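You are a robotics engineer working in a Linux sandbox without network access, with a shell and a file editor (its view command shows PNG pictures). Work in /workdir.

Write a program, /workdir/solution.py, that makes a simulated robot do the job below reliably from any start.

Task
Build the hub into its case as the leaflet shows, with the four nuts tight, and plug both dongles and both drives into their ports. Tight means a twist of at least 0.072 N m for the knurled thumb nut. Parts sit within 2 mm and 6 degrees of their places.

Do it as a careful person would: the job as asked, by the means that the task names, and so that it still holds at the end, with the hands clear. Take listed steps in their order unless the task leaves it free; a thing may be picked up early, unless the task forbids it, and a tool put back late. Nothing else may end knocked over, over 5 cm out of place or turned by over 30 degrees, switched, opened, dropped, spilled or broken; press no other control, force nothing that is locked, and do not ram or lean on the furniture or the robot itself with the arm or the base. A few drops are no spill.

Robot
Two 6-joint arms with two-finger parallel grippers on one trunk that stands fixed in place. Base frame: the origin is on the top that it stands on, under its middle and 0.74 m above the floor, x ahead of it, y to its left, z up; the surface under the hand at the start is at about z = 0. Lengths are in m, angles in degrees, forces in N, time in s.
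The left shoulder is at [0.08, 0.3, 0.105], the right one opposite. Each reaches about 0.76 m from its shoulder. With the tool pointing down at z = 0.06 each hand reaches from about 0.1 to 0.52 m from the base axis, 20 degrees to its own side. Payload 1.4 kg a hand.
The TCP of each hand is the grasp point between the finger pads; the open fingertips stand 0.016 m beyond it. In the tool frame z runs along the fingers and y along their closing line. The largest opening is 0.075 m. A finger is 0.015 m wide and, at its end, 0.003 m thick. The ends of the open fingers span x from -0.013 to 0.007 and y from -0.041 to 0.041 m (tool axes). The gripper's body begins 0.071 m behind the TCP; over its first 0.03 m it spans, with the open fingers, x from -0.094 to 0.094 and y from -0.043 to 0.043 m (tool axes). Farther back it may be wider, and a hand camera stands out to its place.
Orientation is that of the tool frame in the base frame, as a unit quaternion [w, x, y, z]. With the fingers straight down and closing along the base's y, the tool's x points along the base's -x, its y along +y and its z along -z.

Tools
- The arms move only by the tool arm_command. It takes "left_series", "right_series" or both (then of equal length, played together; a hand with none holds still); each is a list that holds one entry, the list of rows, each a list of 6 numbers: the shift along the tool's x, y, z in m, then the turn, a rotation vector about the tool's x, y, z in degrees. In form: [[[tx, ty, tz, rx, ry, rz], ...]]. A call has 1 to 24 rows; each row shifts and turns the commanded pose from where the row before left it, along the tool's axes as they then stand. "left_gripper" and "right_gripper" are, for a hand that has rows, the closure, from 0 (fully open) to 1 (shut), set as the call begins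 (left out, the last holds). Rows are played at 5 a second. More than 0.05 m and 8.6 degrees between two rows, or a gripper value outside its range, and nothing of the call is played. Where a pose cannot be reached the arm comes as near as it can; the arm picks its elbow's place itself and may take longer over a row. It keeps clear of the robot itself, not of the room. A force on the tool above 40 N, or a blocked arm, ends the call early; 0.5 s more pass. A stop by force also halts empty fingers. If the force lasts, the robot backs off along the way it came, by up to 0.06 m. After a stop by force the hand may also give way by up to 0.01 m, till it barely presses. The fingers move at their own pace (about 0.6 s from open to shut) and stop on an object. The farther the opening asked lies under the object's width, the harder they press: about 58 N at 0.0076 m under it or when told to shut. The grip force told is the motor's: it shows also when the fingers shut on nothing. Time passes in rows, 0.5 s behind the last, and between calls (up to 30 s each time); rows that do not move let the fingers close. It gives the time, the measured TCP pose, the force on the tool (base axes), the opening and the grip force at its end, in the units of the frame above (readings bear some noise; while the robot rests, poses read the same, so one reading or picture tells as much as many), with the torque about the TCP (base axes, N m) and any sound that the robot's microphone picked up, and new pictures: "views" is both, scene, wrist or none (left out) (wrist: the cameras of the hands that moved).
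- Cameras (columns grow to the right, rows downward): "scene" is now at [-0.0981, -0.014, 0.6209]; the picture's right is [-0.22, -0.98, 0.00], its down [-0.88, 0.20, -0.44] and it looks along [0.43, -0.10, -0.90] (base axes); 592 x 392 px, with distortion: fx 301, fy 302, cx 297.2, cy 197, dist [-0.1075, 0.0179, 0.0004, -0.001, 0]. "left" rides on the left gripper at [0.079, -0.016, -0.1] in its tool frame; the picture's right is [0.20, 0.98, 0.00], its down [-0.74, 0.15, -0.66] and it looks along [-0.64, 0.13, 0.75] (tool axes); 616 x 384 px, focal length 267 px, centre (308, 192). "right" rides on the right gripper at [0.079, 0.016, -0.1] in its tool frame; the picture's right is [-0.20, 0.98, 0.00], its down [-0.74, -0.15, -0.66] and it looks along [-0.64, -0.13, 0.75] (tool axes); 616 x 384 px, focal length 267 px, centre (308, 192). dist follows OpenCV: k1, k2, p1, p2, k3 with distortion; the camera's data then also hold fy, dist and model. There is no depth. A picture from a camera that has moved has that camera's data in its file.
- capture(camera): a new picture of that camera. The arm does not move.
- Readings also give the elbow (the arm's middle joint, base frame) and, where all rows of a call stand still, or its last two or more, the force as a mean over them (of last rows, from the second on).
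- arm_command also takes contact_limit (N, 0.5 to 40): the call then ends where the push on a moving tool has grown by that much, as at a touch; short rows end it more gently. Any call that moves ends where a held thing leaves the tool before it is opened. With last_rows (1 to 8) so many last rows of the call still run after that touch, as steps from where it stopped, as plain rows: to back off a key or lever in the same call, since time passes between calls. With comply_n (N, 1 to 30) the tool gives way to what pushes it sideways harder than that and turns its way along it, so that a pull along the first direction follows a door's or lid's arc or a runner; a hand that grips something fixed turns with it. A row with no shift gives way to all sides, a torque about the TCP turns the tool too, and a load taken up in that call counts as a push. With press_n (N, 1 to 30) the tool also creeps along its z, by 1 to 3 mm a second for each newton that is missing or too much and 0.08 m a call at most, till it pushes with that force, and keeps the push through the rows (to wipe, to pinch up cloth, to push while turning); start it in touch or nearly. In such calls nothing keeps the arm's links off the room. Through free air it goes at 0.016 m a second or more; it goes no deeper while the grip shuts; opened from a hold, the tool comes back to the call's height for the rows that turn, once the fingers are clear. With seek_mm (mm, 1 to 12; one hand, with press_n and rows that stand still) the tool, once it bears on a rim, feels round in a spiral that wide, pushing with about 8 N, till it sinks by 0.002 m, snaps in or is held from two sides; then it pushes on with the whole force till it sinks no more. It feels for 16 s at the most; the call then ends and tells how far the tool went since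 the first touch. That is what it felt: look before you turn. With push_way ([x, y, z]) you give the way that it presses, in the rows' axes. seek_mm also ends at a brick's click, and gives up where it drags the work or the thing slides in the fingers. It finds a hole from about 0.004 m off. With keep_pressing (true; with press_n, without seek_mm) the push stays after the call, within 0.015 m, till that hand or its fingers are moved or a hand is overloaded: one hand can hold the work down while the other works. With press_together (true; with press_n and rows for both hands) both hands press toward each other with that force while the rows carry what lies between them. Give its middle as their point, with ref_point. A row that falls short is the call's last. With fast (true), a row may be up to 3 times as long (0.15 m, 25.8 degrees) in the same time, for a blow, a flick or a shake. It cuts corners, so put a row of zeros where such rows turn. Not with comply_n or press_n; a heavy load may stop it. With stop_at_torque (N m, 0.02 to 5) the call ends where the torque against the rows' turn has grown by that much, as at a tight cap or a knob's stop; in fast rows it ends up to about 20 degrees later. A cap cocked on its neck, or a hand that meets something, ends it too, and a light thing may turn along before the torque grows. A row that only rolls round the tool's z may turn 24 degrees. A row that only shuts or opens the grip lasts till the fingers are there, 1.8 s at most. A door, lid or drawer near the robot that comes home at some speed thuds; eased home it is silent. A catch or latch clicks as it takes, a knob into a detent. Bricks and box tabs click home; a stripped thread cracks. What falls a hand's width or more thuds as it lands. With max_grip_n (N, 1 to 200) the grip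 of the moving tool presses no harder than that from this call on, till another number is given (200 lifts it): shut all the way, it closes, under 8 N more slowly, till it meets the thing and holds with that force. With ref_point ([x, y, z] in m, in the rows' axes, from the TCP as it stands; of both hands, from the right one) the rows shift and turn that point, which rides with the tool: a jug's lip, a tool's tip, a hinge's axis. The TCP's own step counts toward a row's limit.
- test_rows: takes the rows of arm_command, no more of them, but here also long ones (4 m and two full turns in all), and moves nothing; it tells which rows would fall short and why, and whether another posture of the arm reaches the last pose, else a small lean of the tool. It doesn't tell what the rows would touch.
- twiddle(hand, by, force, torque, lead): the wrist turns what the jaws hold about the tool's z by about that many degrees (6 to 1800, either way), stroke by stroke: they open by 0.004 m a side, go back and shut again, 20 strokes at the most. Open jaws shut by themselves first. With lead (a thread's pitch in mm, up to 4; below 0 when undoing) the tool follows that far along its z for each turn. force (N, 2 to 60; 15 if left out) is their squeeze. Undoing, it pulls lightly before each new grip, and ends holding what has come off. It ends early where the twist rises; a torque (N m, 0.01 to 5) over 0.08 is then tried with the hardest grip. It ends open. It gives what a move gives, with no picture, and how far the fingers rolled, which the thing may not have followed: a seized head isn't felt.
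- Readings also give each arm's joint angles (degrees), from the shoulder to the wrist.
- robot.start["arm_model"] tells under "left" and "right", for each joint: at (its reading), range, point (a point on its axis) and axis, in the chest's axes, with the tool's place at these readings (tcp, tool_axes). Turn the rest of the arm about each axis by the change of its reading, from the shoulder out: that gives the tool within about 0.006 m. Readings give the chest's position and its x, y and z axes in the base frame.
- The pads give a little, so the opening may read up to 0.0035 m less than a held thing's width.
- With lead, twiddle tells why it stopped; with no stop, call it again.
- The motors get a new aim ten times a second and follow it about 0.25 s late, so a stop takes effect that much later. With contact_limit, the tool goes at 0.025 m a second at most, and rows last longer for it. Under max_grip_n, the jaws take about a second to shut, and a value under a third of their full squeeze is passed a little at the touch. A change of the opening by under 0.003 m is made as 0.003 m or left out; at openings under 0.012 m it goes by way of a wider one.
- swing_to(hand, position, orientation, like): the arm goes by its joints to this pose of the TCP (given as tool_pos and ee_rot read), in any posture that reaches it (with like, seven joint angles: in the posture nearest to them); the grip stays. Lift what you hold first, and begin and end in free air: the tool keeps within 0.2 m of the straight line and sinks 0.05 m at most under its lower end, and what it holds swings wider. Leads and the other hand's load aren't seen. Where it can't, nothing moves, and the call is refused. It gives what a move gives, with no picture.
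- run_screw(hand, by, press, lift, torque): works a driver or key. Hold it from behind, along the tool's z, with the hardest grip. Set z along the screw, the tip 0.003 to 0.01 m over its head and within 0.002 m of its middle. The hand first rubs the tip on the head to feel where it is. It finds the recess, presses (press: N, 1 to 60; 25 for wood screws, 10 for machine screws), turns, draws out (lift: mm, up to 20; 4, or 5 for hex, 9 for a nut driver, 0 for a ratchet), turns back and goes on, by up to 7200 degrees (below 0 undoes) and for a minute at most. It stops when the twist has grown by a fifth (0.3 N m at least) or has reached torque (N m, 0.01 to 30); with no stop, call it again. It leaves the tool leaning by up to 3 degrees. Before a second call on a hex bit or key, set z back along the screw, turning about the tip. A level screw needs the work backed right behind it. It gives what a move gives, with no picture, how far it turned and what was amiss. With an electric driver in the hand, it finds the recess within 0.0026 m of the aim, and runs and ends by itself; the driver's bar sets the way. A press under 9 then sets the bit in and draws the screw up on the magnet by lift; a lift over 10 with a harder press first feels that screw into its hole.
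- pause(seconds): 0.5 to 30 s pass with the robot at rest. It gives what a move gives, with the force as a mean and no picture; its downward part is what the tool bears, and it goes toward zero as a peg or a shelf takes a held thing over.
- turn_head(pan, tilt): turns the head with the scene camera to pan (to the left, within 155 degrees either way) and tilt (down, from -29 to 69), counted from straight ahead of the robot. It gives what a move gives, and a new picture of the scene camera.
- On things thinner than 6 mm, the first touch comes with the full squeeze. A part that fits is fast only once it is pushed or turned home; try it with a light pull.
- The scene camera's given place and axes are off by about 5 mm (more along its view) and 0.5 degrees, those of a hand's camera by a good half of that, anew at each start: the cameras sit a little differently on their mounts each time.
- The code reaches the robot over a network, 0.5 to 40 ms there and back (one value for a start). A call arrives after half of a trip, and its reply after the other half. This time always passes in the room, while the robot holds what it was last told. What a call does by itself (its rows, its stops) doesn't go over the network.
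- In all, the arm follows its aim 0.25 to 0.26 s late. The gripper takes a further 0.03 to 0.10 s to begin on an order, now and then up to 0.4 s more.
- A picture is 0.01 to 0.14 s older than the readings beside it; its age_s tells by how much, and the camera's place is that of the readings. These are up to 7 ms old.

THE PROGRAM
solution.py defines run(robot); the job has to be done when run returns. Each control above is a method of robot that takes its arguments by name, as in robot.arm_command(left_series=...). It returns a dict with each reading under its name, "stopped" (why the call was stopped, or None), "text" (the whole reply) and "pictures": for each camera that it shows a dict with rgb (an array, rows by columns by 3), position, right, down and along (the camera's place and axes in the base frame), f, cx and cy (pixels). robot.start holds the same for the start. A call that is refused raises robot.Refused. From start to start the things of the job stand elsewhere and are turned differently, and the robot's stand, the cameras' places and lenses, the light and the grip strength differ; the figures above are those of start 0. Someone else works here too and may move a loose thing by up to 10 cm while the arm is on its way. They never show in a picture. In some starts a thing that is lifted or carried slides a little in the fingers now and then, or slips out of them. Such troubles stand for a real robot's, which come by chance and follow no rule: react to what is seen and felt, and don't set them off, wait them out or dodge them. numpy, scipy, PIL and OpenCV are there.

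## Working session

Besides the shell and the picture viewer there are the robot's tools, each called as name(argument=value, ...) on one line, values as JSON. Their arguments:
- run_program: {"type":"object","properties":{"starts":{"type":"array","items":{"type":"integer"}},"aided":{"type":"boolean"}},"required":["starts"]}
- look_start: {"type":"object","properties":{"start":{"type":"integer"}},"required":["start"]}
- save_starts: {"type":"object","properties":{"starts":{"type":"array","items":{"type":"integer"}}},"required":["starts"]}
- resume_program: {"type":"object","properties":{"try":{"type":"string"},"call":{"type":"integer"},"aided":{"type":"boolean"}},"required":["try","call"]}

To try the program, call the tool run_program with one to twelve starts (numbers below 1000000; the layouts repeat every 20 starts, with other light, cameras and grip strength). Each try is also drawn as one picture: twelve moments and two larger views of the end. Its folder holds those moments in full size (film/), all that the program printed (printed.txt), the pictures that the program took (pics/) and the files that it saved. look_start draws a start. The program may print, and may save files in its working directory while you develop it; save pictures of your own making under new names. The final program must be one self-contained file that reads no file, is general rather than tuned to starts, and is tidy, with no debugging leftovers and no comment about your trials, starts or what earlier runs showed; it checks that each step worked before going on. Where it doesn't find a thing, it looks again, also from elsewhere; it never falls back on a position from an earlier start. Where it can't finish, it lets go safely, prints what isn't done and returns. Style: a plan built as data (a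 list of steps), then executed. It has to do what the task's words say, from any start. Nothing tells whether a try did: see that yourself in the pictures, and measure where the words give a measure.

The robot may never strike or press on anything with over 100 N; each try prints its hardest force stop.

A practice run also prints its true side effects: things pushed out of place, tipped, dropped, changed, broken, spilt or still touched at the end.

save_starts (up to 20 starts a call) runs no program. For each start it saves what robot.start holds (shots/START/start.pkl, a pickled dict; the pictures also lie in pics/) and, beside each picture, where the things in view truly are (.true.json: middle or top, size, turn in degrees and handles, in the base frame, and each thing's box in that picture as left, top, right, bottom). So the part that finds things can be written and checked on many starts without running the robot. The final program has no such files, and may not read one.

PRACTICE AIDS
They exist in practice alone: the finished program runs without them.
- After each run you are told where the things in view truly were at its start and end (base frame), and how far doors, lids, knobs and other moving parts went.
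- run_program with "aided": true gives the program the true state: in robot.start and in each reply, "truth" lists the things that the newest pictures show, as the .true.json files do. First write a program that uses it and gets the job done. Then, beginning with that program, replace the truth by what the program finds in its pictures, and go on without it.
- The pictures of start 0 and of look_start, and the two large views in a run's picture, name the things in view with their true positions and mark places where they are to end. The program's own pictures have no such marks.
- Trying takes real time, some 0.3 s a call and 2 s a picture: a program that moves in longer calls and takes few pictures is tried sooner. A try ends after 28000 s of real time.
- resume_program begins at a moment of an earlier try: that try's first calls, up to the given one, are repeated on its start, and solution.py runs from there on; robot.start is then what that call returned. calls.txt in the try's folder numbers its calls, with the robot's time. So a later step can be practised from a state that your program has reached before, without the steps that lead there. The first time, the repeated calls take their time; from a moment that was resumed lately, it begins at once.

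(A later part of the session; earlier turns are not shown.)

```bash
cd /workdir && wc -l src/*.py && cat src/70_skills.py
```

```text
   92 src/00_head.py
   72 src/10_solids.py
  101 src/20_kit.py
  237 src/30_view.py
  292 src/40_arm.py
  186 src/50_bench.py
  158 src/60_moves.py
  141 src/65_find.py
  342 src/70_skills.py
   31 src/90_run.py
 1652 total
# ---------------------------------------------------------------- handling parts


class Handler(Finder):
    """Takes parts, carries them and lays them down."""

    def check_load(self, arm, view, touching=None):
        """Corrects how the part sits in the jaws. Along `touching` (world axes) its place is known from a touch."""
        part, spreads = arm.load, [np.diag([0.4, 0.15, 0.4, 0, 1, 0]), np.diag([2, 0.2, 2, 0, 6, 0])]
        if touching is not None:
            way = touching @ arm.pose[:3, :3]
            for spread in spreads:
                spread[:3, 0], spread[:3, 2] = 3 * spread[0, 0] * unit(np.cross((0, 1, 0), way)), 0.2 * way
        fits = []
        for spread in spreads:
            fits.append(Fit(view, view.bodies, [part], {part: along_axes(part.pose, spread)}, search=(1.5, 1), spacing=1.5))
            fits[-1].undo()
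        fit = fits[int(fits[1].share > fits[0].share + 0.15)]
        fit.put(fit.values * (fit.share > 0.3))
        return fit

    def pick(self, move):
        arm, part = move.arm, move.part
        rise = apply(part.pose, part.kind.points)[:, 2].max() - lowest(part.pose @ move.grasp, FINGER_POINTS) + 3
        self.travel(arm, arm.eased(shift(z=[rise + 5]) @ part.pose @ move.grasp)[0], width=move.width + 2 * GAP)
        fit = locate(self.look(arm), part, (3, 3, 0, 0, 0, 9), [part.kind.dim])
        if fit.share < 0.4 and len(fit.good) > 15:
            self.lose(part, part.pose[:3, 3])
            raise Trouble(f'the {part.kind.name} is not where it was')
        goal = part.pose @ move.grasp
        arm.settle(arm.eased(shift(z=[rise]) @ goal)[0], within=1.5)
        arm.settle(goal, within=1.0)
        arm.grip(move.width - part.kind.squeeze)
        if arm.squeeze < 8 or not move.width - 4.5 < arm.width < np.ptp(apply(inv(move.grasp), part.kind.points)[:, 1]) + 1:
            self.lose(part, part.pose[:3, 3])
            raise Trouble(f'the jaws did not close on the {part.kind.name}')
        self.loose.remove(part)
        part.hold(inv(move.grasp))
        arm.load = part
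        # Pressed on its support, the part is at a known height, and so one picture tells how it sits in the jaws.
        arm.follow([shift(z=-3) @ goal] * 2, pace=2)
        view = self.look(arm, strained=True)
        part.pose = twist(twist_of(arm.mount @ inv(view.pose) @ goal) * (1, 0, 1, 0, 1, 0)) @ part.pose
        self.check_load(arm, view, touching=UP)
        arm.follow(arm.eased(shift(z=[6, 16]) @ goal), pace=4)

    def let_go(self, arm):
        arm.load = None
        arm.grip(arm.width + 2 * GAP)

    def rise(self, arm):
        arm.follow(arm.eased(shift(z=[7, 14, 20]) @ arm.pose), pace=7)

    def put_down(self, move):
        arm, kind = move.arm, move.part.kind
        goal = move.goal @ move.grasp
        self.travel(arm, arm.eased(shift(z=[10]) @ goal)[0])
        self.check_load(arm, self.look(arm))
        under = min(lowest(goal @ arm.load.pose, kind.points), lowest(goal, FINGER_POINTS))
        arm.settle(shift(z=MAT + 4 - under) @ goal, within=2)
        arm.follow([shift(z=MAT - 1.5 - under) @ goal] * 2, pace=2)
        self.loose.append(at_rest(kind, arm.pose @ arm.load.pose))
        self.let_go(arm)
        self.rise(arm)

    def free_spots(self, part):
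        """Places on the mat with room for the fingers; first those that both arms reach well."""
        spots = triple(*grid(np.arange(-125, 126, 25), np.arange(-200, 201, 25), MAT))
        spots = spots[np.all(np.abs(spots[:, :2]) < BOARD - 0.6 * part.kind.radius - 15, axis=1)]
        spots = spots[self.terrain(22, without=part).room(frame(pos=spots), np.zeros((1, 3))) > -1]
        return spots[np.argsort(np.max([np.linalg.norm(spots - arm.foot, axis=1) for arm in self.arms], 0))][:40:2]

    def lay_aside(self, part, picks):
        """The move that lays a part on the mat in one of these grasps."""
        planner = Planner(self, part)
        for spot in self.free_spots(part) if picks else []:
            for move in planner.to_ground(part, spot, picks):
                return move
        raise Trouble(f'no hand can move the {part.kind.name}')

    def dislodge(self, part):
        """Gets a part out of a corner in which no proper grasp fits, and looks how it has come to lie."""
        move = self.lay_aside(part, list(Planner(self, part).picks(part, (0, -2, 2, -3.5, 3.5, -5, 5, -9, 9), (0, -10, 10, -20, 20, -32, 32))))
        self.pick(move)
        self.put_down(move)
        self.lose(self.loose[-1], move.goal[:3, 3])
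        self.search()

    def fetch(self, kind, seat, way, back, liking):
        """Takes a part of this kind in a grasp that suits its seat, by way of the mat if there is none as it lies."""
        seating = CASE @ seat, back * way, liking
        for _ in range(6):
            parts = self.find(kind)
            move = best_of(Planner(self, part).to_seat(part, *seating) for part in parts)
            if move:
                self.pick(move)
                move.way = way
                return move
            moves = (Planner(self, part).stopover(part, self.free_spots(part), *seating) for part in parts)
            move = next(filter(None, moves), None)
            if move:
                self.pick(move)
                self.put_down(move)
            else:
                self.dislodge(parts[0])
        raise Trouble(f'the {kind.name} does not come to lie so that it can be taken')

    def clear_hands(self):
        """Takes the hands off whatever they touch; what they still hold is laid on the mat."""
        for arm in self.arms:
            if arm.has_lost_load:
                self.lose(arm.load, apply(arm.pose, TIP))
                arm.load = None
        for arm in sorted(self.arms, key=lambda arm: arm.load is None):
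            if not arm.parked:
                arm.relax()
                if arm.load and arm.load.kind.front:
                    arm.follow([frame(pos=-14 * (arm.pose @ arm.load.pose)[:3, 0]) @ arm.pose] * 2, pace=3)
                if not arm.load and arm.squeeze > 4 and arm.width > 2:
                    self.let_go(arm)
                self.rise(arm)
        for arm in self.arms:
            if arm.load:
                self.put_down(self.lay_aside(arm.load, [(arm, arm.width, inv(arm.load.pose)[None], np.zeros(1))]))


# ---------------------------------------------------------------- fitting parts

# How far beside the aim each further peck goes: across the jaws' closing line, and along it.
PECKS = np.array([(0, 0), (0, 0), (0, 0), (0.9, 0), (-0.9, 0), (0, 0.8), (0, -0.8), (1.7, 0), (-1.7, 0), (0, 0)])
STROKE = -7.5 * np.arange(29)   # the turns that a nut goes through in one grip
CONE = 1.8                      # how far a nut sinks on a post's tip before it is turned
TWIST = 0.13                    # N m; a nut is turned till it takes that much more than when it runs free
SOCKET = 9.5                    # how far a plug goes in
PUSHES = np.arange(2, 23, 2.5)  # N; a plug is pushed ever harder till it snaps home
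BRACE = 18                      # N with which the other hand holds the board down meanwhile
ATTEMPTS = 7


def outward(tools):
    """Merit of tool poses whose camera looks away from the case's middle, and so sees the held part against the mat."""
    return 3 * np.minimum((unit(tools[:, :2, 3] - CASE[:2, 3]) * -tools[:, :2, 0]).sum(1), 0.5)


def mouth_of(kind, seat):
    """How high over its seat a part meets the tips of the posts."""
    return POST_TIP - seat[2, 3] + kind.heights[0]


class Worker(Handler):
    """Puts parts in their places."""

    def __init__(self, robot):
        super().__init__(robot)
        self.threaded, self.twists = None, []   # the move of a nut that is on its post, and its twist every 30 degrees

    def seat_of(self, move, back=0.0):
        return self.case.pose @ inv(CASE) @ frame(pos=np.multiply.outer(back, move.way)) @ move.goal

    def aim(self, move, back):
        """The tool's pose that holds the part that far back from its seat."""
        return self.seat_of(move, back) @ inv(move.part.pose)

    def line_ups(self, move, mouth):
        """Lines the part up where it begins to enter, `mouth` back from its seat, again and again with small side steps."""
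        arm = move.arm
        for across, along in PECKS:
            arm.follow([self.aim(move, mouth + 5)], pace=3)
            self.check_load(arm, self.look(arm))
            jaws = arm.pose[:3, 1]
            aside = frame(pos=along * jaws + across * np.cross(move.way, jaws))
            arm.approach(aside @ self.aim(move, mouth + 3), 5 * move.way)
            say('   peck', across, along)
            yield aside
        raise Trouble(f'the {move.part.kind.name} does not go in')

    def slip_on(self, move, mouth, depth, lead=0.0):
        """Pecks at the posts with the part till it goes on. One with a `lead` goes on only that far, as a picture has to tell."""
        arm, part = move.arm, move.part
        self.travel(arm, arm.eased(self.aim(move, [mouth + 9]))[0])
        for aside in self.line_ups(move, mouth):
            arm.follow([aside @ self.aim(move, mouth - depth)] * 2, pace=1.5)
            miss = arm.miss(self.aim(move, mouth))
            say('   pecked', miss, arm.force)
            if not lead and miss[2] > min(5.5, mouth - 2) and np.linalg.norm(miss[:2]) < 2.5:
                return
            if miss[2] < 5 and part.kind.is_round:
                view = self.look(arm, strained=True)
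                self.check_load(arm, view)
                tool = view.pose @ inv(arm.mount)
                placed = tool @ part.pose
                off = (self.seat_of(move, mouth - lead) - placed)[:3, 3]
                say('   blocked', off, np.cross(unit((placed - view.pose)[:3, 3]), off))
                if lead and np.linalg.norm(np.cross(unit((placed - view.pose)[:3, 3]), off)) < 0.55:
                    part.pose = inv(tool) @ frame(pos=off) @ placed
                    return
                part.pose = inv(tool) @ shift(z=off[2] + lead - 0.3) @ placed
                self.check_load(arm, view, touching=UP)

    def stack(self, kind, seat):
        """Slips a spacer or a plate over the posts and down to its seat."""
        mouth = mouth_of(kind, seat)
        move = self.fetch(kind, seat, UP, mouth + 4, lambda arm, tools: kind.is_round * outward(tools) - 0.08 * np.abs(tilt_of(tools) - 12))
        self.slip_on(move, mouth, min(9, mouth + 2))
        move.arm.follow([self.aim(move, -0.5)] * 2, pace=3)
        say('   down', move.arm.miss(self.aim(move, 0)), move.arm.force)
        self.let_go(move.arm)

    def stroke(self, move, height, hold):
        """Turns the nut as far as the wrist allows or till it is tight, opens the jaws, and tells whether it is tight."""
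        arm, twists = move.arm, self.twists
        poses = self.seat_of(move, height) @ spin(z=STROKE) @ hold
        count = np.minimum.accumulate(arm.leeway(poses).min(1) > 0).sum()
        for last in range(4, max(count, 5), 4):
            arm.follow(poses[last - 3:last + 1])
            twists.append(arm.torque[2])
            if len(twists) > 20 and twists[-1] > np.median(twists) + TWIST:
                arm.follow([poses[last] @ inv(hold) @ spin(z=-7) @ hold])
                say('   tight', arm.torque[2], np.median(twists), np.array(twists[-12:]), len(twists))
                self.let_go(arm)
                return True
        self.let_go(arm)
        arm.follow(shift(z=1) @ poses[last::-1])
        return False

    def screw(self, kind, seat):
        """Sets a nut on its post and turns it down, stroke by stroke, till the twist has risen enough."""
        def liking(arm, tools):
            roll = arm.sign * arm.joints_for(tools)[:, 5]
            return np.where((np.abs(tilt_of(tools)) < 6) & (roll > 60), -np.abs(tilt_of(tools)) - 0.05 * np.abs(roll - 100), -np.inf)

        mouth, resumed = mouth_of(kind, seat), self.threaded is not None
        if not resumed:
            move = self.fetch(kind, seat, UP, mouth + 2, liking)
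            self.slip_on(move, mouth, 6, lead=CONE)
            self.threaded, self.twists, move.arm.load = move, [], None
            self.stroke(move, mouth - CONE - 2, inv(move.part.pose))
        move, arm = self.threaded, self.threaded.arm
        hold = attitude(heading(-move.grasp[:3, 0]), 0) @ shift(z=kind.depth - TIP[2])
        if resumed:
            self.travel(arm, self.seat_of(move, mouth + 10) @ hold, width=move.width + 2 * GAP)
        for _ in range(14):
            height = max(mouth - CONE - len(self.twists) / 24, 0.3)
            view = self.look(arm)
            nut = Part(kind, self.seat_of(move, height))
            say('   nut', height, locate(view, nut, (0.3, 0.3, 1.5, 0, 0, 0)).share, (nut.pose - self.seat_of(move))[:3, 3])
            arm.settle(self.seat_of(move, height) @ hold, within=1.2)
            arm.grip(move.width - 9)
            if arm.width < move.width - 4:
                self.threaded = None
                self.lose(move.part, CASE[:3, 3])
                raise Trouble('the nut has fallen off its post')
            if self.stroke(move, height, hold):
                self.threaded = None
                return
        raise Trouble('the nut does not get tight')

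    def brace(self, arm):
        """Presses the board down near the edge on the arm's own side, so that a push does not slide it."""
        x, y, yaws, tilts = grid(np.arange(-120, 121, 30), (170, 200), (-30, 0, 30), (0, 15))
        tools = shift(x, y * arm.sign, MAT) @ attitude(yaws, tilts) @ frame(pos=-TIP)
        merits = Planner(self, None).rate(arm, shift(z=2) @ tools, 20) + 0.05 * y - 0.01 * np.abs(x)
        arm.parked, goal = False, tools[merits.argmax()]
        self.fly(arm, shift(z=15) @ goal, width=0)
        arm.follow([shift(z=-2) @ goal] * 2, pace=2.5)
        arm.press(goal, -BRACE * UP)

    def push_home(self, move, aside):
        """Pushes a plug ever harder while it gives; a share of the push goes down, so that the case does not tip."""
        arm, depths = move.arm, []
        arm.heard = ''
        arm.follow([aside @ self.aim(move, SOCKET - 3)] * 2, pace=1.5)
        for force in PUSHES:
            arm.press(aside @ self.aim(move, 2), -force * (move.way + 0.17 * UP))
            depths.append(arm.miss(self.aim(move, SOCKET)) @ move.way)
            if 'snap' in arm.heard or (force > 9 and depths[-1] < min(depths[0] + 0.9, 3)):
                break
        say('   pushed', np.array(depths), twist_of(inv(self.seat_of(move, SOCKET)) @ arm.pose @ move.part.pose), arm.heard)
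        arm.relax()
        return 'snap' in arm.heard or depths[-1] > SOCKET - 1.5

    def plug_in(self, kind, seat):
        """Pushes a plug into its port with the hand on that side, while the other one holds the board."""
        def liking(arm, tools):
            return -0.03 * np.abs(tilt_of(tools) - 25) - (0 if arm.sign * seat[1, 3] > 0 else np.inf)

        move = self.fetch(kind, seat, -seat[:3, 0], SOCKET + 9, liking)
        self.travel(move.arm, self.aim(move, SOCKET + 9))
        self.brace(self.other(move.arm))
        for aside in self.line_ups(move, SOCKET):
            if self.push_home(move, aside):
                break
        self.let_go(move.arm)

    def confirm(self, kind, seat):
        """Tells by pictures whether a part is at its seat; if so, it counts to the case from then on."""
        place = (CASE @ seat)[:3, 3]
        nearest = min(self.arms, key=lambda arm: np.linalg.norm(apply(arm.pose, TIP) - place))
        for view in itertools.chain([self.look(nearest)], self.tour(place[None], np.ones(1), 4)):
            part = Part(kind, self.case.pose @ seat)
            fit = locate(view, part, (0.3, 2, 0.5, 0, 0, 0) if kind.front else (0.3, 0.3, 2, 0, 0, 0), [kind.dim])
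            off = np.linalg.norm((part.pose - self.case.pose @ seat)[:3, 3])
            say('   confirm', fit.share, len(fit.good), (part.pose - self.case.pose @ seat)[:3, 3])
            if fit.share >= 0.4 and off < 2:
                self.case.solids = self.case.solids + [solid.moved(seat) for solid in kind.solids]
                return True
        self.lose(part, place)
        return False

    def carry_out(self, skill, kind, seat):
        """Does one step of the plan, and begins again from where things are if something goes wrong."""
        self.failed, fitted, trouble = [], False, None
        for _ in range(ATTEMPTS):
            try:
                if trouble and not fitted:
                    self.clear_hands()
                    self.search()
                if not fitted:
                    getattr(self, skill)(kind, seat)
                    fitted = True
                self.clear_hands()
                if self.confirm(kind, seat):
                    return
                fitted, trouble = False, Trouble(f'the {kind.name} is not at its seat')
            except Trouble as latest:
                trouble = latest
                self.failed.append(self.attempted)
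            say('RETRY', trouble)
        raise trouble

    def prepare(self):
        for arm in self.arms:
            self.get_bearings(arm)
        self.search()

    def finish(self):
        """Leaves the hands empty and clear of the work, as far as they can move."""
        for action in [self.clear_hands] + [functools.partial(self.park, arm) for arm in self.arms]:
            try:
                action()
            except (Trouble, self.robot.Refused) as trouble:
                print(f'While clearing the hands: {trouble}.')
```

```bash
cd /workdir && cat src/00_head.py src/60_moves.py src/90_run.py
```

```text
import contextlib
import copy
import functools
import itertools

import cv2
import numpy as np
from scipy.spatial import ConvexHull
from scipy.spatial.transform import Rotation

# Lengths are in mm and angles in degrees, except in the calls to the robot. The world frame lies on the
# table under the middle of the kit's board, with x away from the robot, y to the left and z up.


class Trouble(Exception):
    """A step did not go as planned."""


# ---------------------------------------------------------------- poses

UP = np.array([0.0, 0.0, 1.0])
SIGNS = (-1, 1)


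def frame(rot=np.eye(3), pos=(0, 0, 0)):
    """A pose as a 4 x 4 matrix; like most helpers here it also works on stacks."""
    pose = np.zeros(np.broadcast_shapes(np.shape(rot)[:-2], np.shape(pos)[:-1]) + (4, 4))
    pose[..., :3, :3], pose[..., :3, 3], pose[..., 3, 3] = rot, pos, 1
    return pose


def triple(x, y, z):
    return np.stack(np.broadcast_arrays(x, y, z), -1).astype(float)


def turn(vector):
    vector = np.array(vector, float)
    return Rotation.from_rotvec(vector.reshape(-1, 3), degrees=True).as_matrix().reshape(vector.shape + (3,))


def shift(x=0.0, y=0.0, z=0.0):
    return frame(pos=triple(x, y, z))


def spin(x=0.0, y=0.0, z=0.0):
    return frame(turn(triple(x, y, z)))


def inv(pose):
    back = np.swapaxes(pose[..., :3, :3], -1, -2)
    return frame(back, -(back @ pose[..., :3, 3:])[..., 0])


def apply(pose, points):
    """The points as the pose places them (for a stack of poses: one set for each)."""
    points = np.asarray(points, float)
    return points @ np.swapaxes(pose[..., :3, :3], -1, -2) + (pose[..., :3, 3] if points.ndim == 1 else pose[..., None, :3, 3])


def twist(change):
    """The pose for three shifts and a rotation vector."""
    change = np.asarray(change, float)
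    return frame(turn(change[..., 3:]), change[..., :3])


def twist_of(pose):
    return np.concatenate([pose[..., :3, 3], Rotation.from_matrix(pose[..., :3, :3]).as_rotvec(degrees=True)], -1)


def unit(vector):
    return vector / (np.linalg.norm(vector, axis=-1, keepdims=True) + 1e-12)


def heading(vector):
    return np.degrees(np.arctan2(vector[..., 1], vector[..., 0]))


def angle_about(axis, first, second):
    """The turn about the axis that brings the first vector nearest to the second."""
    level = (first * second).sum(-1) - (first * axis).sum(-1) * (second * axis).sum(-1)
    return np.degrees(np.arctan2((np.cross(first, second) * axis).sum(-1), level))


def lean_of(pose):
    return np.degrees(np.arccos(np.clip(pose[..., 2, 2], -1, 1)))


def grid(*values):
    """Every combination of the values, as one flat array for each."""
    return [column.ravel() for column in np.meshgrid(*values, indexing='ij')]


# ---------------------------------------------------------------- choosing grasps

TILTS = np.array([-38, -30, -20, -10, -5, 0, 2.5, 5, 10, 15, 20, 25, 30, 34, 38])
YAWS = np.arange(0, 360, 15)
GAP = 4.0                   # between an open finger and the part
STEADY = 22                 # a round part rights itself from this many degrees


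def is_upright(part):
    return lean_of(part.pose) < 20


def lowest(poses, points):
    return apply(poses, points)[..., 2].min(-1)


def rested(kind, poses):
    """The poses into which parts of this kind would settle from these, and by how many degrees they turn for that."""
    axes = poses[:, :3, 2] * np.where(kind.flips & (poses[:, 2:3, 2] < 0), -1, 1)
    leans = np.degrees(np.arccos(np.clip(axes[:, 2], -1, 1)))
    nearest = np.abs(leans[:, None] - kind.rests).argmin(1)
    yaws = heading(axes) + 90 if kind.is_round else heading(poses[:, :3, 0])
    places = shift(*poses[:, :2, 3].T, ground_at(poses[:, :3, 3]) + kind.heights[nearest])
    return places @ spin(z=yaws) @ spin(x=kind.rests[nearest]), np.abs(leans - kind.rests[nearest])


def at_rest(kind, pose):
    return Part(kind, rested(kind, pose[None])[0][0])


def tumbles(poses):
    """How often a resting part has to be tipped over till it stands upright."""
    return np.ceil((lean_of(poses) - 20) / 90)


def pinches(part, skews):
    """For each width that level jaws can close on, the yaws of the tool at which they do."""
    if part.kind.is_round and abs(part.pose[2, 2]) > 0.9:
        return [(part.kind.widths[0], YAWS)]
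    return [(width, heading(part.pose[:3, axis]) + np.add(*grid((-90, 90), skews)))
            for axis, width in part.kind.widths.items() if abs(part.pose[2, axis]) < 0.2]


def grasps(part, yaws, tilts, offsets):
    """The tool's poses for pinching the part."""
    middle, (sine, cosine) = part.pose[:3, 3], (np.sin(np.radians(tilts)), np.cos(np.radians(tilts)))
    depth = min(part.kind.depth if is_upright(part) else 4.5, middle[2] - ground_at(middle) - 0.9)
    return (frame(pos=middle) @ spin(z=yaws) @ shift(x=offsets) @ attitude(0, tilts)
            @ shift(-3 * sine, 0, (depth - 2.5 * np.abs(sine)) / cosine - TIP[2]))


def tilt_of(tools):
    return np.degrees(np.arctan2(-tools[..., 2, 0], -tools[..., 2, 2]))


class Move:
    """One way of taking a part: the arm, the tool's pose on the part, the part's width there, and where the part goes."""

    def __init__(self, arm, part, grasp, width, goal, merit):
        self.arm, self.part, self.grasp, self.width, self.goal, self.merit = arm, part, grasp, width, goal, merit


def best_of(moves):
    return max((move for move in moves if move and np.isfinite(move.merit)), key=lambda move: move.merit, default=None)


class Planner:
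    """Rates the ways in which the arms can move one part, or could if it lay elsewhere."""

    def __init__(self, bench, part):
        self.arms, self.failed = bench.arms, bench.failed
        self.terrains = [bench.terrain(margin, without=part) for margin in (0.5, 2, 5)]

    def rate(self, arm, tools, width, back=6 * UP, care=1.0):
        """How good the tool's poses are for the joints and the fingers; minus infinity where they won't do.

        An arm is the stiffer and the more exact the less it reaches out; `care` tells how much that counts.
        """
        leeway = np.minimum(arm.leeway(tools), arm.leeway(frame(pos=back) @ tools)).min(1)
        reach = np.linalg.norm(tools[:, :2, 3] - arm.foot[:2], axis=1)
        merits = np.where(leeway > LEEWAY, 0.1 * np.minimum(leeway, 12) - care * (reach / 300) ** 2, -np.inf)
        merits -= 0.002 * np.abs(arm.joints_for(tools)[:, 5])
        for failed in self.failed:
            merits -= 5 * np.exp(-np.linalg.norm((tools - failed)[:, :3] / (0.7, 0.7, 0.7, 40), axis=(1, 2)) ** 2)
        points, fits = np.vstack([hand_points(width + 2 * GAP), hand_points(width + 1)[:2 * len(FINGER_POINTS)]]), np.isfinite(merits)
        for terrain, loss in zip(self.terrains, (np.inf, 4, 1.5)):
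            fits[fits] = terrain.room(tools[fits], points) > 0.3
            merits[~fits] -= loss
        return merits

    def picks(self, part, offsets=(0, -2.5, 2.5), skews=(0,)):
        """For each arm and width, the grasps that it can take the part with, and their merits.

        Where the part lies close to something else, the fingers may take it off its middle or askew.
        """
        for arm, (width, yaws) in itertools.product(self.arms, pinches(part, skews)):
            yaws, tilts, aside = grid(yaws, TILTS, offsets)
            tools = grasps(part, yaws, tilts, aside)
            across = apply(inv(tools) @ part.pose, part.kind.points)
            merits = self.rate(arm, tools, width) - 0.8 * np.abs(aside) - np.ptp(across[..., 1], axis=1) + width
            merits[(across[..., 0].min(1) > 0) | (across[..., 0].max(1) < 0)] = -np.inf
            sight = np.linspace(TIP, arm.mount[:3, 3], 30)[2:]
            merits -= 3 * (self.terrains[0].room(tools, sight) < 0)
            keep = np.isfinite(merits)
            if keep.any():
                yield arm, width, inv(part.pose) @ tools[keep], merits[keep]

    def to_seat(self, part, seat, back, liking):
        """The best move straight to the seat, which the part enters from `back`. `liking` rates the tool's poses there."""
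        moves, seats = [], seat @ spin(z=YAWS if part.kind.is_round else [0])
        for arm, width, holds, merits in self.picks(part) if is_upright(part) else []:
            pick, way = grid(range(len(holds)), range(len(seats)))
            tools = seats[way] @ holds[pick]
            merits = merits[pick] + liking(arm, tools)
            # Of the grasps that put the tool in the same pose at the seat, only the best one is worth rating.
            order = np.argsort(-merits)
            some = order[np.unique(np.round(tools[order].reshape(-1, 16), 2) + 0.0, axis=0, return_index=True)[1]]
            merits = merits[some] + self.rate(arm, shift(z=1.2) @ tools[some], width, back, care=2.5)
            k = some[merits.argmax()]
            moves.append(Move(arm, part, holds[pick[k]], width, seats[way[k]], merits.max()))
        return best_of(moves)

    def to_ground(self, part, spot, picks=None):
        """For each arm and each way its hand may face, the move to the spot that leaves the part most nearly upright."""
        moves, kind = [], part.kind
        for arm, width, holds, merits in picks or self.picks(part):
            turned = attitude(0, TILTS)[:, None] @ inv(holds)
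            settled, turns = rested(kind, turned.reshape(-1, 4, 4))
            losses = 20 * tumbles(settled) + np.where(turns > (STEADY if kind.is_round else 6), np.inf, 0.15 * turns)
            merits = merits - losses.reshape(len(TILTS), -1) - 0.02 * np.abs(TILTS[:, None] - 10)
            holds, turned, merits = holds[merits.argmax(1)], turned[np.arange(len(TILTS)), merits.argmax(1)], merits.max(1)
            turned[:, :3, 3] = 0
            under = np.minimum(lowest(turned, kind.points), lowest(turned @ holds, FINGER_POINTS) - 0.5)
            for yaw in YAWS[::2]:
                goals = frame(pos=spot) @ spin(z=yaw) @ shift(z=-under) @ turned
                rated = np.where(self.terrains[2].room(goals, kind.points) > -1, merits + self.rate(arm, goals @ holds, width), -np.inf)
                moves.append(Move(arm, part, holds[rated.argmax()], width, goals[rated.argmax()], rated.max()))
        return sorted((move for move in moves if np.isfinite(move.merit)), key=lambda move: -move.merit)

    def stopover(self, part, spots, *seating):
        """A move to one of the spots, from which the part can go on to its seat or be tipped nearer to upright."""
        for spot in spots:
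            moves = self.to_ground(part, spot)[:12 if part.kind.is_round else None]
            for move in moves:
                laid = at_rest(part.kind, move.goal)
                if is_upright(laid):
                    further = self.to_seat(laid, *seating)
                else:
                    further = best_of(other for other in self.to_ground(laid, spot)
                                      if tumbles(at_rest(part.kind, other.goal).pose) < tumbles(laid.pose))
                move.merit += further.merit if further else -np.inf
                if further and part.kind.is_round and is_upright(laid):
                    return move
            if best_of(moves):
                return best_of(moves)
        return None


# ---------------------------------------------------------------- the job


def port(kind, side, end):
    """The seat of a plug in the port on the left (1) or right (-1) side, at the far (1) or near (-1) end."""
    return shift(11.85 * end, (39 - SOCKET + kind.front) * side, 12.45) @ spin(z=-90 * side)


# Each step: the skill, the part, and its seat in the frame of the case bottom's top face.
PLAN = ([('stack', SHORT, shift(x, y, 4)) for x, y in POSTS]
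        + [('stack', HUB, shift(z=8.8))]
        + [('stack', LONG, shift(x, y, 15.6)) for x, y in POSTS]
        + [('stack', COVER, shift(z=23.1))]
        + [('screw', NUT, shift(x, y, 29.1)) for x, y in POSTS]
        + [('plug_in', kind, port(kind, side, end))
           for kind, side, end in ((DONGLE, 1, -1), (DONGLE, -1, 1), (RED_DRIVE, 1, 1), (BLUE_DRIVE, -1, -1))])


def run(robot):
    worker, left = None, list(PLAN)
    try:
        worker = Worker(robot)
        worker.prepare()
        while left:
            worker.carry_out(*left[0])
            del left[0]
    except (Trouble, robot.Refused) as trouble:
        print(f'Stopped: {trouble}.')
        print('Not done:', ', '.join(f'{skill} {kind.name}' for skill, kind, _ in left))
    if worker:
        worker.finish()
```

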